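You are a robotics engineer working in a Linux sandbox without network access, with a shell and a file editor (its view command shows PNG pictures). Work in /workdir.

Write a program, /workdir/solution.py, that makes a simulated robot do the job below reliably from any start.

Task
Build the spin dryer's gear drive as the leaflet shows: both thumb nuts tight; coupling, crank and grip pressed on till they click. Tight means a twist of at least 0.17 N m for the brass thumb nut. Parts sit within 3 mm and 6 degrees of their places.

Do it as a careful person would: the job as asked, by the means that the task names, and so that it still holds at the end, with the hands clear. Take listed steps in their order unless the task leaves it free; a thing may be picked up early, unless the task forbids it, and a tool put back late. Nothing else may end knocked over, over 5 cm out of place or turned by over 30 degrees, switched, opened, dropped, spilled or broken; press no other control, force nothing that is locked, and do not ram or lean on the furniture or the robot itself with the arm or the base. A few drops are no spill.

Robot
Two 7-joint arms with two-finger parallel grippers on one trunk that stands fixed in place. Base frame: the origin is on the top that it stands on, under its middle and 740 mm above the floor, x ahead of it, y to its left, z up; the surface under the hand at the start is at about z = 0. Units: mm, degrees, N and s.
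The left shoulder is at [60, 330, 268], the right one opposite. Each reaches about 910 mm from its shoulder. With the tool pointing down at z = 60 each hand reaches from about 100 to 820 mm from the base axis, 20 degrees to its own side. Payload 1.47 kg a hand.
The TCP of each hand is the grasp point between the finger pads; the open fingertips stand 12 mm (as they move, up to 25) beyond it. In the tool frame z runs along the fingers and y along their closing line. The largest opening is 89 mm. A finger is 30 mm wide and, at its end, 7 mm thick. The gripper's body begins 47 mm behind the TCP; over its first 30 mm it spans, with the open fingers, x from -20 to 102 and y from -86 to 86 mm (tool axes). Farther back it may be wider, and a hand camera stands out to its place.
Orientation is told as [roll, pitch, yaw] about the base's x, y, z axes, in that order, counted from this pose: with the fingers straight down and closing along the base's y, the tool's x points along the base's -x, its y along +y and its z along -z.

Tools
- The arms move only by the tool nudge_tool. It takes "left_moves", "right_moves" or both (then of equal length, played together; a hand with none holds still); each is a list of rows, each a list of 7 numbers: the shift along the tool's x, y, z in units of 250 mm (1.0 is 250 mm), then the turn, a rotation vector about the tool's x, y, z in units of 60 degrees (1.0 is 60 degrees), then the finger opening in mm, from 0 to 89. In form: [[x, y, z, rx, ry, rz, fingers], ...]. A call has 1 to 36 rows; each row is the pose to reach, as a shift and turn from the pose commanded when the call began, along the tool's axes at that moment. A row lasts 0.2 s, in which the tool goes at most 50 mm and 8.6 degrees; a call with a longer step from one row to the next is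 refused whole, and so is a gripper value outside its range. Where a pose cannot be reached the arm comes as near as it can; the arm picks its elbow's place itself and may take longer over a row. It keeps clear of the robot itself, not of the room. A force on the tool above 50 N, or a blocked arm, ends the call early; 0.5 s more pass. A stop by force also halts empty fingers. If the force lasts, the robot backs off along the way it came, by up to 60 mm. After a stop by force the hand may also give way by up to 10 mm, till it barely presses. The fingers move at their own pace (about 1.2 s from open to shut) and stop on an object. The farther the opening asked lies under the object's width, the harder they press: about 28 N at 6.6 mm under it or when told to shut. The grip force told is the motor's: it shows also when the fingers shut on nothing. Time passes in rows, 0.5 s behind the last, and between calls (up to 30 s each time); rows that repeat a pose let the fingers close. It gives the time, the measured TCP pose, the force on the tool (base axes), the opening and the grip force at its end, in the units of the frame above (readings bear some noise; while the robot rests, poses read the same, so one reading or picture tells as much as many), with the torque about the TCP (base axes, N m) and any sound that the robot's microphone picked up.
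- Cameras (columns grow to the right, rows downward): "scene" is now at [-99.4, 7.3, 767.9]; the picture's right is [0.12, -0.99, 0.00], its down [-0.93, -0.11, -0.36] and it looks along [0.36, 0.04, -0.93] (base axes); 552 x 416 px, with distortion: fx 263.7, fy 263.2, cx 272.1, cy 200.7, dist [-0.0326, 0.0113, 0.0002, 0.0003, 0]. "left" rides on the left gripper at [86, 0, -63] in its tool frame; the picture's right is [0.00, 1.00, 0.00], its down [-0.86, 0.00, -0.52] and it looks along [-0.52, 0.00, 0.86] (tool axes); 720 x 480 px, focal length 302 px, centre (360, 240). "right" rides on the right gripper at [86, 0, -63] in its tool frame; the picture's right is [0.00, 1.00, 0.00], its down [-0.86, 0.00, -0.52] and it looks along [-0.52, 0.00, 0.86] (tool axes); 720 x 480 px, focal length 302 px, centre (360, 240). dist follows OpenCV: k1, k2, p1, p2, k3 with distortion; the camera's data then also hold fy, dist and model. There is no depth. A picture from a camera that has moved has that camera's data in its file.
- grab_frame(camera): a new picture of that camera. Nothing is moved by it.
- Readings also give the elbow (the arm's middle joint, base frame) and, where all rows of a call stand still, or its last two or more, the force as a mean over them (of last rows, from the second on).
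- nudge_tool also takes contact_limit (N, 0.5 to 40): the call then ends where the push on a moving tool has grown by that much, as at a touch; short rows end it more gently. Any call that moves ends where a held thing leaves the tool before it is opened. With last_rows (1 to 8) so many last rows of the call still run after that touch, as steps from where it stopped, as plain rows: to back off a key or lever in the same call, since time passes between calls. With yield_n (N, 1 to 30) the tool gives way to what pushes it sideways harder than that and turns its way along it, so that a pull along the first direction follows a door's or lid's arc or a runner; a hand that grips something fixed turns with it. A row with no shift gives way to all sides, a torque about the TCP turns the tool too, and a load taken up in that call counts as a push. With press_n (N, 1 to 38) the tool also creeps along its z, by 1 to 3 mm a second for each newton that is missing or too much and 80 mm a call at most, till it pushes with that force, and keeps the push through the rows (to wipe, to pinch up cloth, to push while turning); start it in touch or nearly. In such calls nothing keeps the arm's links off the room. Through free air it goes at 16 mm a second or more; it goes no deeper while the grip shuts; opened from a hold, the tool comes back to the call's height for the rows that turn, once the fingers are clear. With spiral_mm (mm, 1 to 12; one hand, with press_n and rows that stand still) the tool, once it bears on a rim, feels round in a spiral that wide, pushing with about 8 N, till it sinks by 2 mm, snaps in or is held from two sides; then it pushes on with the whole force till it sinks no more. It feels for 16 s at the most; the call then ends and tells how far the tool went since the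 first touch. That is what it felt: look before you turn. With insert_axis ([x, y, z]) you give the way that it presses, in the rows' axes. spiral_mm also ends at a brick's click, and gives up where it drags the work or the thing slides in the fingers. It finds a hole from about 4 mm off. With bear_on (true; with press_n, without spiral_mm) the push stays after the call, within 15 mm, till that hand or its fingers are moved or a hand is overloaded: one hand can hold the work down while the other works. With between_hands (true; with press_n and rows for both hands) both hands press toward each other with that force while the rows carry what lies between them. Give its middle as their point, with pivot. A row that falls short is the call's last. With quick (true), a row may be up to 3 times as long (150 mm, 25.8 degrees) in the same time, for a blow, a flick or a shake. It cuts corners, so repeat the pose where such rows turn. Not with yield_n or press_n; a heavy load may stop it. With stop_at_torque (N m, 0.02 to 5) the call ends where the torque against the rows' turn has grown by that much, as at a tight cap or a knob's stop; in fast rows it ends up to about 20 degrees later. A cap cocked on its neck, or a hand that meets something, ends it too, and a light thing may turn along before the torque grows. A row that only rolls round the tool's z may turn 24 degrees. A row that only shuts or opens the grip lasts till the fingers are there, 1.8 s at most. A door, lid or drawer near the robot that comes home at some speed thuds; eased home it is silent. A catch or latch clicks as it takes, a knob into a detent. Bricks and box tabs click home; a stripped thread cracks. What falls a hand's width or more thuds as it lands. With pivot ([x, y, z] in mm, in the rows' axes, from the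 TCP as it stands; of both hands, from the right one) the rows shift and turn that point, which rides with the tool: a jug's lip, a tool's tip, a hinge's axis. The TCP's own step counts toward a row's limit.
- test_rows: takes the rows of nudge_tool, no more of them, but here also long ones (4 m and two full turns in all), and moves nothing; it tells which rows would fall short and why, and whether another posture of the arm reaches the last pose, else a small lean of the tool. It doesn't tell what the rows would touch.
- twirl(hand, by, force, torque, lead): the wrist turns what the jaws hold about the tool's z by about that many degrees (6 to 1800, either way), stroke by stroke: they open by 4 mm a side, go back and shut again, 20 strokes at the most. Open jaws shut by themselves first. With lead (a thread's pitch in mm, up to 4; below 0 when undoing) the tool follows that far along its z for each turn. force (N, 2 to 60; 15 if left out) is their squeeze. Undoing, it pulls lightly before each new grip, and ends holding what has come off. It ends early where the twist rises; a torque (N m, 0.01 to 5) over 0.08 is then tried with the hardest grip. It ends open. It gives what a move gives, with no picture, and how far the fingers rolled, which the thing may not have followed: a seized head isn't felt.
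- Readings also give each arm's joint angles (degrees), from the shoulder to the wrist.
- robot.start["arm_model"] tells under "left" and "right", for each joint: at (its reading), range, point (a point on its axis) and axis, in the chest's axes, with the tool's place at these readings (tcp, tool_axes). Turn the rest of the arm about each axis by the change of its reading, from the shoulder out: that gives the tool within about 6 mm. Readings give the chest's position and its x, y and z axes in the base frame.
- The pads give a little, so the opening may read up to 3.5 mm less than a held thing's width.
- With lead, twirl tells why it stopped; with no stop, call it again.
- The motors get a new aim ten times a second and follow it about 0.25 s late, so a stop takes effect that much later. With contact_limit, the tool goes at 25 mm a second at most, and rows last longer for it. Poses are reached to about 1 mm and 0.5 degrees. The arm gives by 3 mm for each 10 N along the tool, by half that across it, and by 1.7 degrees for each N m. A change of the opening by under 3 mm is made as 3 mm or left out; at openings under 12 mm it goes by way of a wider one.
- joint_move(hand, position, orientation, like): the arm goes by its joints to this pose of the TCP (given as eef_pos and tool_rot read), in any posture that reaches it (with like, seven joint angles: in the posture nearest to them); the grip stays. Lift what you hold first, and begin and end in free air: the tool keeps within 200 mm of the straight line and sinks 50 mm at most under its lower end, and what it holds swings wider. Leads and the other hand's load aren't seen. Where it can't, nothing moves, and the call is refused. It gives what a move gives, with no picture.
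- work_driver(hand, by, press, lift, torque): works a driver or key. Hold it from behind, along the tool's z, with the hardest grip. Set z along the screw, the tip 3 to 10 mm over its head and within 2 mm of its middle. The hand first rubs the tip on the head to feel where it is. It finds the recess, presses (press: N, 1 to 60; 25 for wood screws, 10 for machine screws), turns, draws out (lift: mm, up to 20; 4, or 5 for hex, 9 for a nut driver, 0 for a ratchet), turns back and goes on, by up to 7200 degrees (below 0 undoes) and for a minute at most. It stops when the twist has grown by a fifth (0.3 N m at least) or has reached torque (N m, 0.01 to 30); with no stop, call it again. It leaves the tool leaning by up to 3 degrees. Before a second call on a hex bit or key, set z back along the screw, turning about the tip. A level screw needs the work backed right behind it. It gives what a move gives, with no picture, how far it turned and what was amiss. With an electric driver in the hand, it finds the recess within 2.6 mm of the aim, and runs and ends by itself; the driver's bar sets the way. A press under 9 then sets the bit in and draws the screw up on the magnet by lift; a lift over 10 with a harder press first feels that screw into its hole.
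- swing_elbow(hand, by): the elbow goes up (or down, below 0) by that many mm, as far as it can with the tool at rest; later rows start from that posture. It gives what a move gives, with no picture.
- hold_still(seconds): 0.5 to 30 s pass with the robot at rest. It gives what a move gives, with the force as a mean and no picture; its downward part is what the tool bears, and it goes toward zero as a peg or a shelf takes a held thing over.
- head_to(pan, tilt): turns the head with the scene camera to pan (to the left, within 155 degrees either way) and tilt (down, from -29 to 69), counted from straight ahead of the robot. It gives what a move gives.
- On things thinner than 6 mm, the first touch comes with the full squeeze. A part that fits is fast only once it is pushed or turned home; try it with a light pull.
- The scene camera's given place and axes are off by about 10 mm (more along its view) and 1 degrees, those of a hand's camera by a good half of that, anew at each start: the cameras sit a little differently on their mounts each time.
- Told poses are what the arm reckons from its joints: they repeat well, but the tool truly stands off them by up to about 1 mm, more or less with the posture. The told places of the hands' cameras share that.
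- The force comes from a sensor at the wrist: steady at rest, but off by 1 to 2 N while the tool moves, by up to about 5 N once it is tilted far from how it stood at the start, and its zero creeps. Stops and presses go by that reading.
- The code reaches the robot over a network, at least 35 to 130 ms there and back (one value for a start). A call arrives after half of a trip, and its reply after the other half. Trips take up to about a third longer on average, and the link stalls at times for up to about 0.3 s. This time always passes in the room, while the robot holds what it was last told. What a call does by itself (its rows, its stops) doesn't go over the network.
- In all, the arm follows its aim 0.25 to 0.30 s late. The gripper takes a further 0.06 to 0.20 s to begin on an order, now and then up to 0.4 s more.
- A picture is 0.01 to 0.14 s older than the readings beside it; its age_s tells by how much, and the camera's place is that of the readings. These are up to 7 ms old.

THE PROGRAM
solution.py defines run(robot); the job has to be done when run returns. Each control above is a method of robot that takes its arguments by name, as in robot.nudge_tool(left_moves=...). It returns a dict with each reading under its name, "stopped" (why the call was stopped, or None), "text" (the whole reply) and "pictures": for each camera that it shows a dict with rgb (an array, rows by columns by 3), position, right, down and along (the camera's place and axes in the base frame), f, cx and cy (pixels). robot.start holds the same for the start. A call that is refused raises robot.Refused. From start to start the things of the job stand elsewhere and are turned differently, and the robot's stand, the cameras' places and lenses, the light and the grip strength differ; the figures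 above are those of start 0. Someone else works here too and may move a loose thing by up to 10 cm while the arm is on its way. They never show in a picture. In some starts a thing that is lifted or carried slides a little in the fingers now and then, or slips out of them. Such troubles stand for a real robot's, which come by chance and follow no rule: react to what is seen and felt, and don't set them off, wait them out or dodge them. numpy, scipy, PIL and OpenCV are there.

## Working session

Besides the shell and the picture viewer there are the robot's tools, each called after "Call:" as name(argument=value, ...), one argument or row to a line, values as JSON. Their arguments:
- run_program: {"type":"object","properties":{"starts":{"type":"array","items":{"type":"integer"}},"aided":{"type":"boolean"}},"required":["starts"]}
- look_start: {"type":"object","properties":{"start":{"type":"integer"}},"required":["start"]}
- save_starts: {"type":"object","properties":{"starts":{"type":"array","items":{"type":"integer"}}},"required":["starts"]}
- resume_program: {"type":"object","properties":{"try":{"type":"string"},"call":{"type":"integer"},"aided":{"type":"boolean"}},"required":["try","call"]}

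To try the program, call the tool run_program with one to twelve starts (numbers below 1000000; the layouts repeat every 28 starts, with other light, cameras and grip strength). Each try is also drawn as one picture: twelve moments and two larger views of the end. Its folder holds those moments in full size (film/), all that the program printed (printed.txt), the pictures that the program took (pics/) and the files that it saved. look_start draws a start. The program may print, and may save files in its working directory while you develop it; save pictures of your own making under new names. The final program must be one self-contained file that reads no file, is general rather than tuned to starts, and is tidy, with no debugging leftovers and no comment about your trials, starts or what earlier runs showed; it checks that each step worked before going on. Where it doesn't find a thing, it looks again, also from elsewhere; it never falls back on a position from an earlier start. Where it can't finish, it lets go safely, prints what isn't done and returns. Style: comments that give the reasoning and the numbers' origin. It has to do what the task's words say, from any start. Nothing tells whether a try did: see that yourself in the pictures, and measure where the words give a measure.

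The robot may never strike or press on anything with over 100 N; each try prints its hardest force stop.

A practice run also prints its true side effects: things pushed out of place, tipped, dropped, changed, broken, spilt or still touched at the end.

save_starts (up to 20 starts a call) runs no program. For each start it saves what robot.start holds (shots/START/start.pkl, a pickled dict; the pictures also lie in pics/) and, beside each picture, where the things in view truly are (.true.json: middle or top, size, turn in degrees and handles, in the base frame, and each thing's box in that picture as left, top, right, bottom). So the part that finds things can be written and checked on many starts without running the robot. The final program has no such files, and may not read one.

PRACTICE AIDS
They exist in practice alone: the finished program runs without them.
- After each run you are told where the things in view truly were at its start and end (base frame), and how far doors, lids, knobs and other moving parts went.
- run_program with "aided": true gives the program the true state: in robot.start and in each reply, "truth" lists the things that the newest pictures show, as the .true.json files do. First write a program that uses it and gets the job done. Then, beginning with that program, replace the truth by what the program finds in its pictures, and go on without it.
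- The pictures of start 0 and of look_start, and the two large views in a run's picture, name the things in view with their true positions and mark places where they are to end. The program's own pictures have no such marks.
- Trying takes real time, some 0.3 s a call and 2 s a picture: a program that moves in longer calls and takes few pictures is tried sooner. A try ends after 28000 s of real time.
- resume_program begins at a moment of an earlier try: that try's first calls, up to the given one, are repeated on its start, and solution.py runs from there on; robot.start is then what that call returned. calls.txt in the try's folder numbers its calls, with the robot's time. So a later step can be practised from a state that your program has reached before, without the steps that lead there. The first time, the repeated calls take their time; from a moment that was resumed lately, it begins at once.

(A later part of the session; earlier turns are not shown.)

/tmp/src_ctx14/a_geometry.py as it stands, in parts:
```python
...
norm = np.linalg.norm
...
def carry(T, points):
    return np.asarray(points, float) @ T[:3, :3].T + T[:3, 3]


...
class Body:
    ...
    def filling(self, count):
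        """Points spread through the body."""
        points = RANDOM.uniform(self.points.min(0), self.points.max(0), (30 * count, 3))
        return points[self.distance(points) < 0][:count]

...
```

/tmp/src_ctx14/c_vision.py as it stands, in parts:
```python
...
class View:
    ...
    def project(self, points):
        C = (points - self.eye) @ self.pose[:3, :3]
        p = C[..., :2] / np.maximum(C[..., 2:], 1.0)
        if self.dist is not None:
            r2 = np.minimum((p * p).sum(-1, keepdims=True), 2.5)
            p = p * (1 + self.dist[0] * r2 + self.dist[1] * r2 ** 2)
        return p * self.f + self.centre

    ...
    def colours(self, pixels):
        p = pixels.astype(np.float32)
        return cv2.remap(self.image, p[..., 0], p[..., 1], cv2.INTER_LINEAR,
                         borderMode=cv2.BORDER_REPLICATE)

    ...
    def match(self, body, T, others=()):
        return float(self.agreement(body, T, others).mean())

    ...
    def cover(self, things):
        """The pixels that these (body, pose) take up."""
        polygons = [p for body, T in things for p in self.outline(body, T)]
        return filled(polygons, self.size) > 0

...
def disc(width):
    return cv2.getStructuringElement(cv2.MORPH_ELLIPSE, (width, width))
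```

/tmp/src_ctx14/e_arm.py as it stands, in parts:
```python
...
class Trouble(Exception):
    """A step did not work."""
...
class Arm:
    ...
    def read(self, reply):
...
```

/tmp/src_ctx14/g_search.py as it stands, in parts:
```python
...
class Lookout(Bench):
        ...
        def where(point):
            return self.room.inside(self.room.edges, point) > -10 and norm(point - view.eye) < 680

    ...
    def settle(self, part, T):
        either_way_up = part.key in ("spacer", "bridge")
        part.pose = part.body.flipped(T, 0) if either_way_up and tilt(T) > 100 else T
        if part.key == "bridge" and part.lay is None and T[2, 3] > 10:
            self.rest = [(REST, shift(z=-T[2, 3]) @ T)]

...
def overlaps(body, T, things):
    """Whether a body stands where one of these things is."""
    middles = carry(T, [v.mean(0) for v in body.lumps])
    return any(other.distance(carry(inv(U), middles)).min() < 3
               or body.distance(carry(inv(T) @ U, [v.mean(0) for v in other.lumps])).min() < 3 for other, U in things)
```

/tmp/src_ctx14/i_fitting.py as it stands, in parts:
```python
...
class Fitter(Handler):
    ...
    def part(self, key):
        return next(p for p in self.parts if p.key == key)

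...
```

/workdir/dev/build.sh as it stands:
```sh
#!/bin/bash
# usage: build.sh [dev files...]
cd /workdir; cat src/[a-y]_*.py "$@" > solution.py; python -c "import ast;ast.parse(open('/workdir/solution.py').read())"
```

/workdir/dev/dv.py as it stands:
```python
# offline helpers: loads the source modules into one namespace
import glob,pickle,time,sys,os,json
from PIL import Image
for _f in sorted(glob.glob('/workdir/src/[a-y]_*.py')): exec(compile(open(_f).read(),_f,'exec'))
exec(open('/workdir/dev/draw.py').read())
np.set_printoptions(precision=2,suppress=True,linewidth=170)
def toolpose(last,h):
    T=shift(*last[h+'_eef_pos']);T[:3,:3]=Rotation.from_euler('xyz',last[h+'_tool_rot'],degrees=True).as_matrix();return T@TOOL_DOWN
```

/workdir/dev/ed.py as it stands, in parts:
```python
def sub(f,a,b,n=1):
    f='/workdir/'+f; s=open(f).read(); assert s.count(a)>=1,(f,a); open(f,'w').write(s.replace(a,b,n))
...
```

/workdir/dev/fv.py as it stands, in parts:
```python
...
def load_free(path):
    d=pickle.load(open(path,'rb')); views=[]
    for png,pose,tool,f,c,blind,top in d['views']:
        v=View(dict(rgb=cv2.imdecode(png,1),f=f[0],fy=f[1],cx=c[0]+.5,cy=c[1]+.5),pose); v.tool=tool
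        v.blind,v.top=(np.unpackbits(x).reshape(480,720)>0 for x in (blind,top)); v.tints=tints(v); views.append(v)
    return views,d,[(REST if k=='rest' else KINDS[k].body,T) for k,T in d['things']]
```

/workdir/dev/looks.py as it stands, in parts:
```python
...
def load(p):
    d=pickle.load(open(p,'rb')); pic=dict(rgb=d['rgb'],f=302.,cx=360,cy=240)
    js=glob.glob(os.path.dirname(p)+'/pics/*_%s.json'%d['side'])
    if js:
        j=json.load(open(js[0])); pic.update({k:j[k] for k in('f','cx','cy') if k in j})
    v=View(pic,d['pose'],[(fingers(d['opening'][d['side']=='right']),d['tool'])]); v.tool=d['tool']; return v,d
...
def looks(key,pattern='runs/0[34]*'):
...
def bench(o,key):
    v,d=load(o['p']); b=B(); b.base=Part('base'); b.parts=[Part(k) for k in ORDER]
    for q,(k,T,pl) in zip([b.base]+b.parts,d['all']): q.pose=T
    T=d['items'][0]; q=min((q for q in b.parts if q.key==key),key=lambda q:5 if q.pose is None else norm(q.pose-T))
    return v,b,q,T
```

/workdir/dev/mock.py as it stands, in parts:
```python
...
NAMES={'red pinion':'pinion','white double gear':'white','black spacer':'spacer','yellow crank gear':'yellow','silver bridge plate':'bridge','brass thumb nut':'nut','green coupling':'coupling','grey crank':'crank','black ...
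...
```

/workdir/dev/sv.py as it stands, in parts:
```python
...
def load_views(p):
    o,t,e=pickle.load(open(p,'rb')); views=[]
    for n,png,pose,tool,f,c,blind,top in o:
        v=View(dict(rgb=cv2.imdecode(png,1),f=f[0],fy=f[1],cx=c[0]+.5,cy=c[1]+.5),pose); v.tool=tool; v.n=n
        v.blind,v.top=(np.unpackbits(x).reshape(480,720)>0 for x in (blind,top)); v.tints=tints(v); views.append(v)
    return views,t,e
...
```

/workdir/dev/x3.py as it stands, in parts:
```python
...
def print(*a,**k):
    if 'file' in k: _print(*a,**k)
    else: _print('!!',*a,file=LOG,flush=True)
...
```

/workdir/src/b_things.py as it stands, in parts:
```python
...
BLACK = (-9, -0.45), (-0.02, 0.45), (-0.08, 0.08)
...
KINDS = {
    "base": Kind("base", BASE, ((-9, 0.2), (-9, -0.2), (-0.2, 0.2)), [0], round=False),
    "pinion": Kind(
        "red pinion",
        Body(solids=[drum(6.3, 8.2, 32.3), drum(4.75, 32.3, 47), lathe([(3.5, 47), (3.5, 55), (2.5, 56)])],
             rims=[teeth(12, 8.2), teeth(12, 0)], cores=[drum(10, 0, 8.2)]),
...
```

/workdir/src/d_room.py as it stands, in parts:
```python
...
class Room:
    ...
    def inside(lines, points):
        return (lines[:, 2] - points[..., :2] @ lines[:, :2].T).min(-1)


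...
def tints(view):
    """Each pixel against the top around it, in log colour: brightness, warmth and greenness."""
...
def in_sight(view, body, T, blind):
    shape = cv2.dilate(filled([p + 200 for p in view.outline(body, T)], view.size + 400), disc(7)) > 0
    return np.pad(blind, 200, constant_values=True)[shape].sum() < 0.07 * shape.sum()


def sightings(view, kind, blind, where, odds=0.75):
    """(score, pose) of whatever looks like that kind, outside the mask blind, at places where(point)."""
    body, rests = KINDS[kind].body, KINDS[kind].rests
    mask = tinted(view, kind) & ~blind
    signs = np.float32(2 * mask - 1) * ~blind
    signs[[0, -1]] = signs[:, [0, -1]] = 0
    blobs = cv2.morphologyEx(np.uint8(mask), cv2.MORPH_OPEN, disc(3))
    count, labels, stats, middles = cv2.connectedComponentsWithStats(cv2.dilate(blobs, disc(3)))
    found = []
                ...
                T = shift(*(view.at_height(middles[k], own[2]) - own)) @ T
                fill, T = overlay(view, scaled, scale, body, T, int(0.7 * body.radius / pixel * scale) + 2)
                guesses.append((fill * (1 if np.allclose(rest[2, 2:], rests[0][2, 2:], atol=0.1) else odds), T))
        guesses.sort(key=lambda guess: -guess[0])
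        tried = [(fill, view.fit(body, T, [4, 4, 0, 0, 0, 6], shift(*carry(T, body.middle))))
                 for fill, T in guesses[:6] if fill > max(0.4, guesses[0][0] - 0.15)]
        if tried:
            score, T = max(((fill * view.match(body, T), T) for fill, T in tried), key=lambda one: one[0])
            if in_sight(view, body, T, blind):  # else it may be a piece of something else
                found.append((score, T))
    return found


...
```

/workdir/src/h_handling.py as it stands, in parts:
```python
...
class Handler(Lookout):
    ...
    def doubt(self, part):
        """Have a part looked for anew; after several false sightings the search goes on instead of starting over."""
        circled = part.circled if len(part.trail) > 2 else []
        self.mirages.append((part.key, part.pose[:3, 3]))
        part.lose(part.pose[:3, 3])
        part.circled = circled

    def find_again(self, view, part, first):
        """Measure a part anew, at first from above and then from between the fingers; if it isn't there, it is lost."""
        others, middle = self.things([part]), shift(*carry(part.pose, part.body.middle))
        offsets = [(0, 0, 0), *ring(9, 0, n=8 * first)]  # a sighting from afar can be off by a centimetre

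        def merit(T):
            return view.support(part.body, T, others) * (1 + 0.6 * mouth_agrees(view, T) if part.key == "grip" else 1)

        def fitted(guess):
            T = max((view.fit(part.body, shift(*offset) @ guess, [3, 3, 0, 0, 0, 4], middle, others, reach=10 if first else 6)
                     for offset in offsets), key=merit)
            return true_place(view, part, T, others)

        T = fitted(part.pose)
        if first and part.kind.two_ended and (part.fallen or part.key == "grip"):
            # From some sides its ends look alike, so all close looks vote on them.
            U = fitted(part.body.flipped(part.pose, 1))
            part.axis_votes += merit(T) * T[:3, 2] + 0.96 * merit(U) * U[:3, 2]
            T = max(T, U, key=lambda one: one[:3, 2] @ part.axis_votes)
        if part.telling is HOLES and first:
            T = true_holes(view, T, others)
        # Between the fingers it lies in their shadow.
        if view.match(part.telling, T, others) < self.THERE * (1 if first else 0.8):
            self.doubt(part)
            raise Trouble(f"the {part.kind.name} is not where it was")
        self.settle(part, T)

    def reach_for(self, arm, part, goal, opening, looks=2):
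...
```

```bash
cd /workdir && grep -v "^#" runs/047_start151/log.txt | grep -n -i "grip\|!!" | cut -c1-200 | tail -50; sed -n 110,135p src/d_room.py; cat dev/x3.py dev/x_common.py | head -150
```

```text
171:MOUNT grip spin 255 rate 22.6
172:!! the right arm did not get there: stopped (right hand): the held thing left the tool; the commanded pose is now the measured one
173:!! the black crank grip slipped out of the fingers
175:  FREE grip 0.10 [ 341.7 -364.4   -8.9] y-36.2 t52.4 on base [98.5 41.1 -8.8] y49.2 t52.4 TRUTH d[-225.    74.6   -8.3] y169.0 t90 z[-5.0, 26.0] 3s
177:  FREE grip 0.17 [ 337.8 -305.3   12.4] y175.8 t92.5 on base [39.3 41.9 12.5] y-98.9 t92.5 TRUTH d[-230.6  137.5    0.6] y169.0 t90 z[-5.0, 26.0] 3s
179:  found base[ 293. -270.] grip[ 242. -139.]t90
180:TAKE grip right [ 0.  19.2 41.6] lean 55 rate 25.7 cpu 175
181:  seen grip None d [0. 0.] m0.08 TRUTH d[-325.5  303.8   -0.1] y169.0 t90 z[-5.0, 26.0]
182:!! the black crank grip is not where it was
184:  FREE grip 0.08 [ 61.1 -12.3   6.1] y-21.1 t34.1 on base [-275.2 -210.1    6.2] y64.3 t34.1 TRUTH d[-506.3  401.1   10.8] y169.0 t90 z[-5.0, 26.0] 3s
186:  FREE grip 0.13 [ 337.1 -368.5   13.8] y-18.6 t94.8 on base [102.1  36.1  13.9] y66.8 t94.8 TRUTH d[-226.    74.     1.2] y169.0 t90 z[-5.0, 26.0] 2s
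188:  FREE grip 0.18 [ 313.2 -263.7   43.3] y-78.8 t137.7 on base [-4.2 20.8 43.4] y6.5 t137.7 TRUTH d[-257.9  148.3   18.3] y169.0 t90 z[-5.0, 26.0] 3s
189:TAKE grip right [ 6.6 18.  19. ] lean 90 rate 21.3 cpu 198
190:  seen grip [ 322.5 -160.8   10.9] y9.0 t90.0 d [-8.5 -5.4] m0.36 TRUTH d[-241.5  244.5   -0.1] y169.0 t90 z[-5.0, 26.0]
191:  seen grip None d [0. 0.] m0.12 TRUTH d[-241.5  244.5   -0.1] y169.0 t90 z[-5.0, 26.0]
192:!! the black crank grip is not where it was
194:!! not found: black crank grip
196:  FREE grip 0.18 [ 347.1 -227.8   11. ] y152.0 t90.2 on base [-37.3  57.5  11.1] y-122.6 t90.2 TRUTH d[-228.9  179.6   -0. ] y169.0 t90 z[-5.0, 26.0] 3s
198:  FREE grip 0.01 [ 288.  -177.8   80.3] y92.2 t5.7 on base [-91.8   2.6  80.4] y177.6 t5.7 TRUTH d[-279.1  248.    88.2] y169.0 t90 z[-5.0, 26.0] 1s
200:  FREE grip 0.18 [ 314.7 -263.1   37.8] y-37.3 t126.9 on base [-4.7 22.4 37.9] y48.0 t126.9 TRUTH d[-258.8  147.3   15.5] y169.0 t90 z[-5.0, 26.0] 3s
202:  found base[ 293. -270.] grip[ 244. -171.]t90
203:TAKE grip right [ 0.  19.2 41.6] lean 55 rate 25.6 cpu 250
204:  seen grip None d [0. 0.] m0.07 TRUTH d[-329.4  271.1   -0.1] y169.0 t90 z[-5.0, 26.0]
205:!! the black crank grip is not where it was
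207:  FREE grip 0.10 [ 322.4 -229.2   34.4] y-141.4 t141.0 on base [-37.9  32.8  34.5] y-56.0 t141.0 TRUTH d[-234.9  187.9    8.7] y169.0 t90 z[-5.0, 26.0] 4s
208:TAKE grip right [-6.6 18.  19. ] lean 90 rate 16.4 cpu 260
209:  seen grip None d [0. 0.] m0.12 TRUTH d[-208.6  209.1   -0.1] y169.0 t90 z[-5.0, 26.0]
210:!! the black crank grip is not where it was
212:  FREE grip 0.30 [ 305.3 -272.2   48.6] y-3.3 t174.6 on base [ 3.6 12.2 48.6] y82.0 t174.6 TRUTH d[-259.9  151.7   18.7] y169.0 t90 z[-5.0, 26.0] 3s
213:DRAG grip
214:!! no hand can get at the black crank grip
216:  FREE grip 0.22 [ 311.  -285.8   34.9] y154.2 t115.4 on base [17.6 16.8 34.9] y-120.5 t115.4 TRUTH d[-251.3  154.7   15.7] y169.0 t90 z[-5.0, 26.0] 3s
218:  found base[ 293. -270.] grip[ 562. -443.]t90
219:TAKE grip right [ 0.  19.   4.8] lean 111 rate 7.7 cpu 320
220:  seen grip [ 563.8 -442.2   11. ] y168.6 t90.0 d [1.7 0.6] m0.59 TRUTH d[ 0.6  0.3 -0. ] y169.0 t90 z[-5.0, 26.0]
221:  seen grip [ 563.1 -444.3   11. ] y168.8 t90.0 d [-0.7 -2.1] m0.38 TRUTH d[-0.2 -1.7 -0. ] y169.0 t90 z[-5.0, 26.0]
223:SETDOWN grip right
225:TAKE grip right [-0.1 19.2 41.6] lean 55 rate 23.1 cpu 325
226:  seen grip [356.6 -59.5  10.9] y-108.5 t90.0 d [-3.4  0.5] m0.65 TRUTH d[-1.3  0.5 -0.1] y-107.0 t90 z[-5.0, 26.0]
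227:  seen grip [356.  -60.   10.9] y-109.9 t90.0 d [-0.6 -0.5] m0.51 TRUTH d[-1.8  0.4 -0.1] y-107.0 t90 z[-5.0, 26.0]
229:SETDOWN grip right
231:TAKE grip right [ 0.   0.  40.5] lean 0 rate 20.4 cpu 329
232:  seen grip [360.2  30.    0. ] y70.1 t0.0 d [ 0.2 -0. ] m0.86 TRUTH d[ 0.2  1.  -0.1] y106.0 t0 z[0.0, 38.0]
233:  seen grip None d [0. 0.] m0.06 TRUTH d[ 42.2 -62.   -0.1] y106.0 t0 z[0.0, 38.0]
234:!! the black crank grip is not where it was
236:  FREE grip 0.85 [317.4  92.2   0. ] y-0.9 t0.0 on base [-358.6   53.7    0.1] y84.5 t0.0 TRUTH d[-0.6  0.2 -0.1] y106.0 t0 z[0.0, 38.0] 3s
237:TAKE grip right [ 0.   0.  40.5] lean 0 rate 22.1 cpu 336
238:  seen grip [317.7  92.    0. ] y-1.9 t0.0 d [ 0.4 -0.1] m0.84 TRUTH d[-0.3  0.  -0.1] y106.0 t0 z[0.0, 38.0]
239:  seen grip [317.6  91.8   0. ] y-7.0 t0.0 d [-0.1 -0.2] m0.67 TRUTH d[-0.4 -0.2 -0.1] y106.0 t0 z[0.0, 38.0]
241:MOUNT grip spin 210 rate 22.6
            beside, over = plan[at], points[..., 2] - z
            gaps.append(np.where((beside > 0) & (over > 0), np.hypot(beside, over), np.maximum(beside, over)))
        return np.min(gaps, axis=0)

    @staticmethod
    def inside(lines, points):
        return (lines[:, 2] - points[..., :2] @ lines[:, :2].T).min(-1)


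# ---------------------------------------------------------------------------------------------
# Finding things by colour, shape and edges
# ---------------------------------------------------------------------------------------------

def tints(view):
    """Each pixel against the top around it, in log colour: brightness, warmth and greenness."""
    L, top = np.log(view.image + 8), view.top.astype(np.float32)
    small = cv2.resize(np.dstack([L * top[..., None], top]), None, fx=0.25, fy=0.25, interpolation=cv2.INTER_AREA)
    spread = sum(weight * cv2.GaussianBlur(small, (0, 0), s) for weight, s in ((1, 2.5), (1e-2, 8), (1e-4, 30)))
    D = L - cv2.resize(spread[..., :3] / (spread[..., 3:] + 1e-20), tuple(view.size))
    D = cv2.GaussianBlur(D, (0, 0), 0.6) @ np.float32([[1 / 3, 1, -0.5], [1 / 3, 0, 1], [1 / 3, -1, -0.5]])
    glaring = D[..., 0] > 0.3  # glare bleaches the warmth out of pale metal
    D[glaring, 1] = D[glaring, 1].clip(0.2)
    return D


def tinted(view, kind):

import traceback
exec(open('/workdir/dev/draw.py').read())
def show(T): return 'None' if T is None else f'{T[:3,3].round(1)} y{heading(T[:,0]):.1f} t{tilt(T):.1f}'
N=[0]
def save(b,v,items,name,others=()):
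    name=f'{b.robot.n:03d}_{name}'
    try: tile([draw(v,items,3,20,others=others),draw(v,items,3,20,others=others,dots=False)],name+'.png')
    except Exception as e: log('draw',e)
    pickle.dump(dict(rgb=v.rgb,pose=v.pose,tool=v.tool,side=[k for k,a in b.arms.items() if getattr(a,'view',None) is v][0] if any(getattr(a,'view',None) is v for a in b.arms.values()) else None,items=[T for _,T in items],opening=[a.opening for a in b.arms.values()],all=[(p.key,p.pose,p.placed) for p in [b.base]+b.parts]),open(name+'.pkl','wb'))
def truth(b,part,T):
    if not b.robot.truth or T is None: return ''
    c=carry(T,part.body.middle)
    ts=[t for t in b.robot.truth if NAMES.get(t['name'])==part.key]
    if not ts: return 'TRUTH unseen'
    t=min(ts,key=lambda t:norm(np.array(t['centre'])-c))
    return f"TRUTH d{(c-np.array(t['centre'])).round(1)} y{t['yaw']} t{t['tilt']} z{t['foot_top_z']}"
_look=Arm.look
def look(s,picture=None):
    s.view=_look(s,picture); return s.view
Arm.look=look
_print=print
def print(*a,**k):
    if 'file' in k: _print(*a,**k)
    else: _print('!!',*a,file=LOG,flush=True)
class Dev(Fitter):
    def find_again(s,view,part,first):
        T0=part.pose
        if part.placed: return super().find_again(view,part,first)
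        try: super().find_again(view,part,first)
        finally:
            T=T0 if part.pose is None else part.pose; o=s.things([part])
            log('  seen',part.key,show(part.pose),'d',(T-T0)[:2,3].round(1),'m%.2f'%view.match(part.body,T,o),truth(s,part,T)); save(s,view,[(part.body,T)],part.key+'_seen',o)
    def take(s,arm,part,G,width,opening):
        log('TAKE',part.key,arm.side,G[:3,3].round(1),'lean %.0f'%(180-tilt(G)),'rate %.1f'%s.rate(arm.side,[part.pose@G],opening,[part])[0],'cpu %.0f'%time.process_time())
        super().take(arm,part,G,width,opening); h=arm.load[1]; T=arm.view.tool@h
        log('  held',h[:3,3].round(1),'m%.2f'%arm.view.match(part.body,T),truth(s,part,T)); save(s,arm.view,[(part.body,T)],part.key+'_shut')
    def regard_load(s,arm,view):
        part,h0=arm.load
        try: T=super().regard_load(arm,view)
        except Trouble: save(s,view,[(part.body,view.tool@h0)],part.key+'_loadbad'); log(truth(s,part,view.tool@h0)); raise
        log('  load',arm.load[1][:3,3].round(1),turn_of(arm.load[1]@inv(h0)).round(1),'m%.2f'%view.match(part.body,T),truth(s,part,T)); save(s,view,[(part.body,T)],part.key+'_load'); return T
    def regard_base(s,view,hiding=()):
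        super().regard_base(view,hiding); log('  base',show(s.base.pose),'m%.2f'%view.match(FITTINGS,s.base.pose,[*hiding,*s.things([s.base])]),' '.join(f'{p.key}:{s.mark_spin(p.key):.0f}({abs(p.votes):.2f})' for p in s.parts if p.placed and p.kind.mark))
    def regard_crank(s,view,hiding):
        super().regard_crank(view,hiding); c=s.part('crank'); log('  crank',show(inv(s.seat(c))@c.pose),'m%.2f'%view.match(c.body,c.pose,hiding)); save(s,view,[(c.body,c.pose)],'crank_on',hiding)
    def mount(s,arm,spin):
        part=arm.load[0]; log('MOUNT',part.key,'spin %.0f'%spin,'rate %.1f'%s.rate(arm.side,[s.seat(part)@turn(z=spin)@inv(arm.load[1])],arm.opening+8)[0]); super().mount(arm,spin)
    def insert(s,arm,z,slack):
        p=arm.pose; log('  insert to z %.1f'%z); super().insert(arm,z,slack); log('  gap %.1f'%(arm.pose[2,3]-z),'side',(arm.pose-p)[:2,3].round(1))
    def set_down(s,arm,side): log('SETDOWN',arm.load[0].key,side); super().set_down(arm,side)
    def inspect(s,view,part):
        T0=part.pose
        try: return super().inspect(view,part)
        finally:
            T=T0 if part.pose is None else part.pose; o=s.things([part])
            log('  INSPECT',part.key,show(inv(s.seat(part))@T),'m%.2f'%view.match(part.body,T,o),truth(s,part,T)); save(s,view,[(part.body,T)],part.key+'_after',o)
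    def screw(s,nut): log('SCREW'); super().screw(nut)
    def press(s,part): log('PRESS',part.key); super().press(part)
    def search(s,views=()):
        s.searches=getattr(s,'searches',0)+1
        if s.searches>CAP-5: raise RuntimeError('too many searches')
        log('SEARCH'); super().search(views); log('  found',' '.join(p.key+str(p.pose[:2,3].round())+('' if tilt(p.pose)<5 else 't%.0f'%tilt(p.pose)) for p in [s.base]+s.parts if p.pose is not None and not p.placed))
    def attempt(s,step,*a):
        r=super().attempt(step,*a); s.troubles=getattr(s,'troubles',0)+bool(r)
        if s.troubles>CAP: raise RuntimeError('too many troubles')
        return r
    def drag(s,part): log('DRAG',part.key); super().drag(part)
    def aim_crank(s): log('AIM'); super().aim_crank()
    def circle(s,place):
        log('CIRCLE',place.round()); views=super().circle(place); s.circ=(views,place,s.things()); return views
_fs=free_sightings
def free_sightings(views,kind,near,others,on_top):
    t0=time.process_time(); res=_fs(views,kind,near,others,on_top); score,T=max(res,key=lambda o:o[0],default=(0,None)); b=BENCH[0]; part=b.part(kind)
    log('  FREE',kind,'%.2f'%score,show(T),'on base',show(None if T is None else inv(b.base.pose)@T),truth(b,part,T),'%.0fs'%(time.process_time()-t0))
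    name=f'{b.robot.n:03d}_{kind}_free'
    pickle.dump(dict(views=[(cv2.imencode('.png',v.rgb)[1],v.pose,v.tool,v.f,v.centre,np.packbits(v.blind),np.packbits(v.top)) for v in views],kind=kind,near=near,on_top=on_top,T=T,truth=b.robot.truth,
        things=[(p.key,p.pose) for p in [b.base]+b.parts if p.pose is not None]+[('rest',U) for _,U in b.rest]),open(name+'.pkl','wb'))
    if T is not None: tile([draw(v,[(part.body,T)],2,40,others=others) for v in views],name+'.png')
    return res
BENCH=[]; CAP=45
def run(robot):
    robot=Spy(robot); b=Dev(robot); BENCH.append(b)
    try: b.build(); b.let_go()
    except Exception: _print('\n'.join(l for l in traceback.format_exc().split('\n') if '^^' not in l)[-500:])
    _print('done:',sum(p.done for p in b.parts),'troubles',getattr(b,'troubles',0),'cpu %.0f'%time.process_time())

# ---- development only
import pickle,time,os
np.set_printoptions(precision=2,suppress=True,linewidth=170)
NAMES={'red pinion':'pinion','white double gear':'white','black spacer':'spacer','yellow crank gear':'yellow','silver bridge plate':'bridge','brass thumb nut':'nut','green coupling':'coupling','grey crank':'crank','black crank grip':'grip'}
LOG=open('log.txt','w')
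def log(*a): print(*a,file=LOG,flush=True)
def _pack(r):
    r=dict(r); r['pictures']={k:{**p,'rgb':cv2.imencode('.png',p['rgb'],[cv2.IMWRITE_PNG_COMPRESSION,1])[1]} for k,p in (r.get('pictures') or {}).items()}; return r
def _unpack(r):
    if isinstance(r,str): return r
    r=dict(r); r['pictures']={k:{**p,'rgb':cv2.imdecode(p['rgb'],1)} for k,p in r['pictures'].items()}; return r
def tape(folder):
    out=[]
    with open(folder+'/tape.pkl','rb') as f:
        while True:
            try: out.append(pickle.load(f))
            except EOFError: return out
class Spy:
    """Logs and records calls; with /workdir/dev/resume.txt ('folder call') the first calls come from that try's tape."""
    def __init__(s,r,old=None):
        s.r=r; s.Refused=r.Refused; s.n=0; s.old=old or []; s.out=open('tape.pkl','wb')
        if old is None and 'arm_model' not in r.start or old is None and r.start['time_s']>0:
            folder,n=open('/workdir/dev/resume.txt').read().split(); s.old=tape('/workdir/runs/'+folder)[:int(n)+1]
        s.start=_unpack(s.old[0][1]) if s.old else r.start
        s.truth=s.start.get('truth'); pickle.dump(('start',_pack(s.start)),s.out)
    def __getattr__(s,name):
        def call(**kw):
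            s.n+=1; f1=lambda v:' '.join('%g'%x for x in np.round(np.ravel(v),1)+0.)
            short=' '.join(f'{k[0]}{len(v)}[{f1(np.array(v[-1])*[250,250,250,60,60,60,1])}]' if k.endswith('_moves') else f'{k}={f1(v) if isinstance(v,list) else v}' for k,v in kw.items() if k not in('like','position','orientation'))
            if s.n<len(s.old):
                if s.old[s.n][0]!=name: log('TAPE MISMATCH',s.n,name,s.old[s.n][0]); raise SystemExit('tape mismatch')
                r=_unpack(s.old[s.n][1])
            else:
                try: r=getattr(s.r,name)(**kw)
                except s.Refused as x: r=str(x)
            pickle.dump((name,r if isinstance(r,str) else _pack(r)),s.out); s.out.flush()
            if isinstance(r,str): log('#%d'%s.n,name,short,kw.get('position'),kw.get('orientation'),'REFUSED',r); raise s.Refused(r)
            if r.get('truth'): s.truth=r['truth']
            h=kw.get('hand') or ('left' if 'left_moves' in kw else 'right')
            if 'time_s' in r:
                extra=[l for l in r['text'].split('\n') if not l.startswith(('time_s','left_','right_','chest','head pan','left joints allow','right joints allow')) and l!=r['stopped']]
                st=(r['stopped'] or '').replace('the force on the tool changed by as much as was asked','touch').split('; the commanded pose')[0].replace('stopped in ','')
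                log('#%d'%s.n,name[:5],short,'| t%.0f'%r['time_s'],f1(r[h+'_eef_pos']),'/',f1(r[h+'_tool_rot']),'F',f1(r[h+'_force']),'Tz',r[h+'_wrist_torque'][2],'w',r[h+'_grip_width'],r[h+'_grip_force'],('q '+f1(np.round(r[h+'_joint angles']))) if name=='joint_move' else '','STOP '+st if st else '',' | '.join(extra)[:500])
            else: log('#%d'%s.n,name[:5],short,r['text'][:300] if name!='grab_frame' else '')
            return r
        return call
```

```bash
cd /workdir && cat dev/state.py; echo ------; cat dev/sv.py; echo -----; cat dev/sv2.py; echo ----; cat dev/fv.py; ls runs | tail -30; nproc
```

```text
# the bench as it was at a saved look
exec(open('/workdir/dev/replay.py').read())
def state(f,n=None):
    ps=sorted(p for p in glob.glob(f'/workdir/runs/{f}/*.pkl') if p.split('/')[-1][0].isdigit() and 'free' not in p)
    num=lambda p:int(p.split('/')[-1].split('_')[0]); p=max((p for p in ps if n is None or num(p)<=n),key=num); d=pickle.load(open(p,'rb')); n=n or num(p)
    L=open(f'/workdir/runs/{f}/log.txt').read().split('\n'); tp=tape('/workdir/runs/'+f)
    first=int([l for l in L[:[l[:4] for l in L].index('TAKE')] if l[0]=='#'][-1].split()[0][1:])
    b=rebuild(f,first); b.surveyed=True; mode=False
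    for q,(k,T,pl) in zip([b.base]+b.parts,d['all']): q.pose=T; q.placed=q.done=pl
    for l in L:
        if l[:1].isupper(): mode=l.startswith(('CIRCLE','SEARCH'))
        if l[:1]=='#' and first<(k:=int(l.split()[0][1:]))<=n and not isinstance(tp[k][1],str):
            r=_unpack(tp[k][1])
            if tp[k][0]!='grab_frame': [a.read(r) for a in b.arms.values()]
            elif mode: (c,pic),=r['pictures'].items(); b.study(b.arms[c],pic)
    b.chart(); b.find_sectors(); return b
------
# sv.py part(0|1) out keys... : sightings in the cached survey views against the truth
exec(open('/workdir/dev/replay.py').read())
NAMES['gear drive base']='base'
def load_views(p):
    o,t,e=pickle.load(open(p,'rb')); views=[]
    for n,png,pose,tool,f,c,blind,top in o:
        v=View(dict(rgb=cv2.imdecode(png,1),f=f[0],fy=f[1],cx=c[0]+.5,cy=c[1]+.5),pose); v.tool=tool; v.n=n
        v.blind,v.top=(np.unpackbits(x).reshape(480,720)>0 for x in (blind,top)); v.tints=tints(v); views.append(v)
    return views,t,e
if __name__=='__main__':
  rows=[]
  for p in sorted(glob.glob('/tmp/views/*.pkl'))[int(sys.argv[1])::2]:
    views,truth,edges=load_views(p); f=p.split('/')[-1][:-4]
    for key in sys.argv[3:]:
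        ts=[t for t in truth if NAMES.get(t['name'])==key]
        if not ts: continue
        for v in views:
            for s,T in sightings(v,key,v.blind,lambda q:Room.inside(edges,q)>-10 and norm(q-v.eye)<680):
                c=carry(T,KINDS[key].body.middle); t=min(ts,key=lambda t:norm(c-t['centre']))
                rows.append((f,key,v.n,s,c-t['centre'],T,t))
  pickle.dump(rows,open(sys.argv[2]+sys.argv[1]+'.pkl','wb'))
-----
import pickle,sys,numpy as np,collections
rows=sum((pickle.load(open(sys.argv[1]+k+'.pkl','rb')) for k in '01'),[])
for key in sorted({r[1] for r in rows}):
    R=[r for r in rows if r[1]==key and r[3]>0.27]; good=[r for r in R if np.linalg.norm(r[4])<8]
    print(key,'sightings',len(R),'good',len(good),'median score %.2f'%np.median([r[3] for r in good]),'runs',len({r[0] for r in R}))
    for f in sorted({r[0] for r in R}):
        b=max((r for r in R if r[0]==f),key=lambda r:r[3])
        if np.linalg.norm(b[4])>8: print('   best is off',f,b[2],'%.2f'%b[3],b[4].round())
----
exec(open('/workdir/dev/replay.py').read())
def load_free(path):
    d=pickle.load(open(path,'rb')); views=[]
    for png,pose,tool,f,c,blind,top in d['views']:
        v=View(dict(rgb=cv2.imdecode(png,1),f=f[0],fy=f[1],cx=c[0]+.5,cy=c[1]+.5),pose); v.tool=tool
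        v.blind,v.top=(np.unpackbits(x).reshape(480,720)>0 for x in (blind,top)); v.tints=tints(v); views.append(v)
    return views,d,[(REST if k=='rest' else KINDS[k].body,T) for k,T in d['things']]
044_start190
044_start191
044_start192
044_start193
044_start194
045_start138
045_start139
045_start140
045_start141
045_start183
045_start189
045_start190
045_start195
045_start196
045_start197
045_start198
045_start199
046_start135
047_start142
047_start143
047_start144
047_start145
047_start146
047_start147
047_start148
047_start149
047_start150
047_start151
047_start152
047_start153
2
```

```bash
cd /workdir && ls /tmp/views/*.pkl | wc -l; ls runs/04*/*_free.pkl | wc -l; cat > dev/g31.py <<'EOF'
# black sightings in circle views and survey views: brightness inside, against being true
__name__='x'
exec(open('/workdir/dev/sv.py').read()); exec(open('/workdir/dev/fv.py').read())
rows=[]
def scan(name,views,blacks,others,where):
    for i,v in enumerate(views):
        for key in ('grip','spacer'):
            for s,T in sightings(v,key,v.blind,lambda q:where(q) and norm(q-v.eye)<680,0.9):
                body=KINDS[key].body
                if s<0.27 or overlaps(body,T,others): continue
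                c=carry(T,body.middle); d,k=min([(norm(c-p),k) for k,p in blacks],default=(999,None))
                m=cv2.erode(np.uint8(v.cover([(body,T)])),disc(3))>0
                if m.sum()<3: continue
                rows.append(dict(name=name,i=i,key=key,s=s,d=d,k=k,c=c,D=np.percentile(v.tints[m],[10,25,50,75,90],axis=0),lum=np.median(v.image[m]),n=m.sum(),m=v.match(body,T),top=v.top[m].mean()))
h=int(sys.argv[1])
for p in sorted(glob.glob('/workdir/runs/04[3-7]*/*_free.pkl'))[h::2]:
    views,d,things=load_free(p)
    blacks=[(k,carry(T,KINDS[k].body.middle)) for k,T in d['things'] if k in('grip','spacer')]+[(NAMES[t['name']],np.array(t['centre'])) for t in d['truth'] or [] if NAMES.get(t['name']) in('grip','spacer')]
    scan(p.split('runs/')[1],views,blacks,[t for t,(k,_) in zip(things,d['things']) if k not in('grip','spacer')],lambda q:True)
for p in sorted(glob.glob('/tmp/views/*.pkl'))[h::2]:
    views,truth,edges=load_views(p)
    scan(p,views,[(NAMES[t['name']],np.array(t['centre'])) for t in truth if t['name'] in NAMES],[],lambda q:Room.inside(edges,q)>-10)
pickle.dump(rows,open(f'/tmp/g31_{h}.pkl','wb'))
EOF
(timeout 560 python dev/g31.py 0 & timeout 560 python dev/g31.py 1; wait) 2>&1 | tail
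```

```text
54
316
```

```bash
cd /workdir && cat > dev/g32.py <<'EOF'
import pickle,numpy as np
np.set_printoptions(precision=2,suppress=True,linewidth=170)
R=sum((pickle.load(open(f'/tmp/g31_{h}.pkl','rb')) for h in (0,1)),[])
for key in ('grip','spacer'):
    T=[r for r in R if r['key']==key and r['d']<10 and r['k']==key]; F=[r for r in R if r['key']==key and r['d']>30]
    print(key,'true',len(T),'false',len(F))
    P=[0,1,5,25,50,75,95,100]
    for nm,f in (('score',lambda r:r['s']),('D0 med',lambda r:r['D'][2,0]),('D0 25',lambda r:r['D'][1,0]),('D0 10',lambda r:r['D'][0,0]),('spread',lambda r:r['D'][4,0]-r['D'][0,0]),('warm',lambda r:r['D'][2,1]),('match',lambda r:r['m']),('top',lambda r:r['top'])):
        print('  %-7s T'%nm,np.percentile([f(r) for r in T],P),' F',np.percentile([f(r) for r in F],P))
EOF
python dev/g32.py
```

```text
grip true 312 false 43
  score   T [0.29 0.37 0.42 0.5  0.57 0.65 0.77 0.87]  F [0.27 0.27 0.27 0.28 0.3  0.32 0.35 0.4 ]
  D0 med  T [-1.63 -1.54 -1.42 -1.21 -1.06 -0.98 -0.86 -0.7 ]  F [-1.41 -1.4  -1.35 -1.07 -0.83 -0.58 -0.5  -0.41]
  D0 25   T [-1.84 -1.74 -1.68 -1.47 -1.27 -1.13 -0.98 -0.87]  F [-1.54 -1.52 -1.49 -1.3  -1.09 -0.8  -0.59 -0.53]
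  D0 10   T [-2.12 -1.96 -1.87 -1.65 -1.43 -1.24 -1.07 -0.96]  F [-1.68 -1.67 -1.64 -1.49 -1.27 -1.05 -0.67 -0.56]
  spread  T [0.21 0.26 0.29 0.46 0.63 0.83 1.08 1.3 ]  F [0.17 0.17 0.2  0.79 0.93 1.03 1.19 1.85]
  warm    T [0.08 0.09 0.11 0.15 0.17 0.19 0.23 0.28]  F [0.01 0.01 0.02 0.05 0.08 0.11 0.16 0.23]
  match   T [0.49 0.54 0.59 0.7  0.77 0.84 0.92 0.96]  F [0.38 0.38 0.39 0.43 0.47 0.5  0.59 0.61]
  top     T [0. 0. 0. 0. 0. 0. 0. 0.]  F [0.   0.   0.   0.   0.   0.   0.   0.01]
spacer true 241 false 57
  score   T [0.31 0.4  0.48 0.58 0.64 0.72 0.79 0.9 ]  F [0.27 0.27 0.28 0.29 0.34 0.4  0.53 0.64]
  D0 med  T [-1.35 -1.31 -1.24 -1.12 -1.04 -0.94 -0.84 -0.71]  F [-1.47 -1.25 -0.98 -0.75 -0.64 -0.57 -0.5  -0.25]
  D0 25   T [-1.93 -1.87 -1.76 -1.52 -1.34 -1.17 -1.01 -0.91]  F [-1.52 -1.4  -1.23 -0.91 -0.81 -0.67 -0.55 -0.54]
  D0 10   T [-2.16 -2.09 -2.01 -1.81 -1.66 -1.53 -1.38 -1.25]  F [-1.63 -1.59 -1.4  -1.06 -0.91 -0.75 -0.59 -0.55]
  spread  T [0.5  0.54 0.63 0.75 0.87 1.03 1.35 1.55]  F [0.09 0.11 0.14 0.4  0.56 0.65 1.03 1.44]
  warm    T [0.04 0.05 0.08 0.12 0.15 0.17 0.2  0.24]  F [0.01 0.02 0.04 0.07 0.11 0.19 0.34 0.44]
  match   T [0.48 0.53 0.6  0.68 0.75 0.8  0.88 0.93]  F [0.39 0.4  0.45 0.53 0.61 0.66 0.77 0.83]
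  top     T [0. 0. 0. 0. 0. 0. 0. 0.]  F [0. 0. 0. 0. 0. 0. 0. 0.]
```

```bash
cd /workdir && cp -r src /tmp/src_ctx15 && python - <<'EOF'
exec(open('dev/ed.py').read())
sub('src/d_room.py','''            if in_sight(view, body, T, blind):  # else it may be a piece of something else
                found.append((score, T))
''','''            # What is partly hidden may be a piece of something else.
            if in_sight(view, body, T, blind) and not (KINDS[kind].tint is BLACK and shadowy(view, body, T, score)):
                found.append((score, T))
''')
sub('src/d_room.py','''def sightings(view''','''def shadowy(view, body, T, score):
    """A shadow can pass for a black part, but it fits less well, or is nowhere under half as bright as the top."""
    return score < 0.36 or np.percentile(view.tints[view.cover([(body, T)]), 0], 15) > -0.8


def sightings(view''')
EOF
cat dev/ed.py; sed -i 's/m=cv2.erode(np.uint8(v.cover(\[(body,T)\])),disc(3))>0/m=v.cover([(body,T)])/; s/\[10,25,50,75,90\]/[15,25,50,75,90]/' dev/g31.py; grep -n "SRC\|src" dev/replay.py | head
```

```text
def sub(f,a,b,n=1):
    f='/workdir/'+f; s=open(f).read(); assert s.count(a)>=1,(f,a); open(f,'w').write(s.replace(a,b,n))
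def between(f,a,b,new):
    f='/workdir/'+f; s=open(f).read(); i=s.index(a); j=s.index(b,i) if b else len(s); open(f,'w').write(s[:i]+new+s[j:])
```

```bash
cd /workdir && cat dev/replay.py | head -20; cat > dev/g33.py <<'EOF'
exec(open('/workdir/dev/looks.py').read())
for key in ('grip','spacer'):
    rows=[]
    for o in looks(key):
        if o['first']: continue
        v,b,q,T=bench(o,key); lum=np.median(v.rgb[v.cover([(q.body,T)])]); there=norm(o['err'])<9
        rows.append((lum,o['m'],there))
        if o['m']<0.36 or not there: print(o['name'],'there' if there else 'ABSENT','m',o['m'],'lum',lum)
    rows=np.array(rows); print(key,len(rows),np.percentile(rows[rows[:,2]>0,0],[0,5,25,50,75,95,100]))
EOF
python dev/g33.py
```

```text
# offline: rebuild the room from a try's pictures (first n calls) 
exec(open('/workdir/dev/dv.py').read())
os.chdir('/tmp'); exec(open('/workdir/dev/x_common.py').read()); os.chdir('/workdir')
def rebuild(folder,n=10**9):
    tp=tape('/workdir/runs/'+folder)[:n]
    class R:
        class Refused(Exception): pass
        start=_unpack(tp[0][1])
    b=Fitter(R); b.scan_scene(R.start['pictures']['scene'])
    for s,a in b.arms.items(): b.room.learn(b.study(a,R.start['pictures'][s]))
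    for name,r in tp[1:]:
        r=_unpack(r)
        if isinstance(r,str): continue
        if name=='grab_frame':
            (c,p),=r['pictures'].items()
            if c=='scene': b.scan_scene(p)
            else: b.room.learn(b.study(b.arms[c],p))
        else:
            for a in b.arms.values(): a.read(r)
    b.chart(); return b
036.1:880 there m 0.27 lum 18.0
039.122:416 there m 0.3 lum 15.0
040.132:629 ABSENT m 0.15 lum 22.0
041.170:529 ABSENT m 0.1 lum 56.0
041.170:541 ABSENT m 0.25 lum 3.0
041.170:588 there m 0.28 lum 4.0
045.138:525 there m 0.34 lum 24.0
045.196:050 ABSENT m 0.41 lum 94.0
047.145:629 there m 0.2 lum 8.0
047.145:745 there m 0.19 lum 9.0
047.145:791 there m 0.15 lum 8.0
047.145:920 there m 0.28 lum 8.0
047.145:937 there m 0.34 lum 13.0
047.151:625 ABSENT m 0.12 lum 38.0
047.151:841 ABSENT m 0.06 lum 120.0
grip 259 [ 4.   8.  11.  15.  21.  33.4 47. ]
035.2:166 ABSENT m 0.06 lum 57.0
035.25:151 there m 0.24 lum 15.0
036.2:273 ABSENT m 0.55 lum 13.0
040.134:388 ABSENT m 0.18 lum 129.0
041.164:120 ABSENT m 0.06 lum 51.0
043.173:093 ABSENT m 0.18 lum 68.0
043.181:089 ABSENT m 0.06 lum 56.0
045.189:225 ABSENT m 0.07 lum 74.0
047.145:129 ABSENT m 0.04 lum 75.0
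spacer 143 [ 6.   9.7 13.  16.  19.  26.3 31. ]
```

```bash
cd /workdir && python - <<'EOF'
exec(open('dev/ed.py').read())
sub('src/h_handling.py','''        # Between the fingers it lies in their shadow.
        if view.match(part.telling, T, others) < self.THERE * (1 if first else 0.8):
            self.doubt(part)
            raise Trouble(f"the {part.kind.name} is not where it was")
        self.settle(part, T)
''','''        # Between the fingers it lies in their shadow; where that is too dark for edges, the fingers have to tell.
        if view.match(part.telling, T, others) > self.THERE * (1 if first else 0.8):
            self.settle(part, T)
        elif first or view.colours(view.project(carry(part.pose, [part.body.filling(80)]))).mean() > 18:
            self.doubt(part)
            raise Trouble(f"the {part.kind.name} is not where it was")
''')
EOF
sed -i 's/lum=np.median(v.rgb\[v.cover(\[(q.body,T)\])\])/lum=v.colours(v.project(carry(T,[q.body.filling(80)]))).mean()/' dev/g33.py; grep -n "def filling" -A8 src/*.py; python dev/g33.py; (timeout 500 python dev/g31.py 0 & timeout 500 python dev/g31.py 1; wait) 2>&1 | tail -3; python dev/g32.py
```

```text
src/a_geometry.py:118:    def filling(self, count):
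src/a_geometry.py-119-        """Points spread through the body."""
src/a_geometry.py-120-        points = RANDOM.uniform(self.points.min(0), self.points.max(0), (30 * count, 3))
src/a_geometry.py-121-        return points[self.distance(points) < 0][:count]
src/a_geometry.py-122-
src/a_geometry.py-123-    def flipped(self, T, axis):
src/a_geometry.py-124-        """The pose T, turned by half about one of the body's own axes through its middle."""
src/a_geometry.py-125-        return T @ shift(*self.middle) @ turn(*180 * np.eye(3)[axis]) @ shift(*-self.middle)
src/a_geometry.py-126-
036.1:880 there m 0.27 lum 19.716658
039.122:416 there m 0.3 lum 17.773706
040.132:629 ABSENT m 0.15 lum 36.857056
041.170:529 ABSENT m 0.1 lum 50.803448
041.170:541 ABSENT m 0.25 lum 3.4223068
041.170:588 there m 0.28 lum 3.6751227
045.138:525 there m 0.34 lum 25.97733
045.196:050 ABSENT m 0.41 lum 71.29827
047.145:629 there m 0.2 lum 9.490213
047.145:745 there m 0.19 lum 11.629022
047.145:791 there m 0.15 lum 11.382341
047.145:920 there m 0.28 lum 11.514265
047.145:937 there m 0.34 lum 19.985046
047.151:625 ABSENT m 0.12 lum 40.88216
047.151:841 ABSENT m 0.06 lum 118.30288
grip 259 [ 3.68 10.9  15.23 19.09 24.15 36.48 53.95]
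035.2:166 ABSENT m 0.06 lum 53.61323
035.25:151 there m 0.24 lum 16.016363
036.2:273 ABSENT m 0.55 lum 12.499094
040.134:388 ABSENT m 0.18 lum 130.07466
041.164:120 ABSENT m 0.06 lum 50.248535
043.173:093 ABSENT m 0.18 lum 69.38114
043.181:089 ABSENT m 0.06 lum 60.489
045.189:225 ABSENT m 0.07 lum 75.17494
047.145:129 ABSENT m 0.04 lum 75.84899
spacer 143 [ 6.89  9.7  14.6  18.15 23.48 31.4  50.66]
grip true 309 false 1
  score   T [0.37 0.39 0.42 0.5  0.57 0.65 0.77 0.87]  F [0.4 0.4 0.4 0.4 0.4 0.4 0.4 0.4]
  D0 med  T [-1.6  -1.45 -1.34 -1.17 -1.03 -0.95 -0.83 -0.69]  F [-0.95 -0.95 -0.95 -0.95 -0.95 -0.95 -0.95 -0.95]
  D0 25   T [-1.82 -1.7  -1.64 -1.44 -1.24 -1.11 -0.97 -0.86]  F [-1.2 -1.2 -1.2 -1.2 -1.2 -1.2 -1.2 -1.2]
  D0 10   T [-1.98 -1.84 -1.78 -1.56 -1.36 -1.18 -1.03 -0.91]  F [-1.27 -1.27 -1.27 -1.27 -1.27 -1.27 -1.27 -1.27]
  spread  T [0.27 0.32 0.38 0.51 0.69 0.94 1.17 1.35]  F [0.87 0.87 0.87 0.87 0.87 0.87 0.87 0.87]
  warm    T [0.06 0.08 0.1  0.14 0.16 0.18 0.22 0.26]  F [0.05 0.05 0.05 0.05 0.05 0.05 0.05 0.05]
  match   T [0.54 0.57 0.6  0.7  0.77 0.84 0.93 0.96]  F [0.54 0.54 0.54 0.54 0.54 0.54 0.54 0.54]
  top     T [0. 0. 0. 0. 0. 0. 0. 0.]  F [0. 0. 0. 0. 0. 0. 0. 0.]
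spacer true 239 false 14
  score   T [0.4  0.41 0.48 0.58 0.64 0.72 0.79 0.9 ]  F [0.37 0.37 0.37 0.4  0.42 0.52 0.62 0.64]
  D0 med  T [-1.22 -1.16 -1.11 -1.04 -0.96 -0.89 -0.8  -0.7 ]  F [-0.8  -0.8  -0.8  -0.73 -0.67 -0.61 -0.56 -0.53]
  D0 25   T [-1.88 -1.75 -1.64 -1.43 -1.26 -1.1  -0.96 -0.89]  F [-1.01 -1.01 -1.01 -0.98 -0.87 -0.81 -0.73 -0.72]
  D0 10   T [-2.03 -1.99 -1.87 -1.63 -1.44 -1.27 -1.16 -1.13]  F [-1.15 -1.15 -1.14 -1.09 -0.96 -0.88 -0.82 -0.81]
  spread  T [0.53 0.55 0.62 0.74 0.98 1.15 1.41 1.64]  F [0.42 0.43 0.45 0.6  0.64 0.73 0.8  0.81]
  warm    T [0.01 0.03 0.05 0.09 0.13 0.16 0.19 0.23]  F [0.02 0.02 0.03 0.04 0.07 0.11 0.12 0.15]
  match   T [0.51 0.54 0.61 0.68 0.75 0.8  0.88 0.93]  F [0.51 0.52 0.54 0.62 0.71 0.74 0.82 0.83]
  top     T [0. 0. 0. 0. 0. 0. 0. 0.]  F [0. 0. 0. 0. 0. 0. 0. 0.]
```

```bash
cd /workdir && dev/build.sh dev/x_common.py dev/x3.py && python -c "import ast;ast.parse(open('solution.py').read())"
```

```text
(no output)
```

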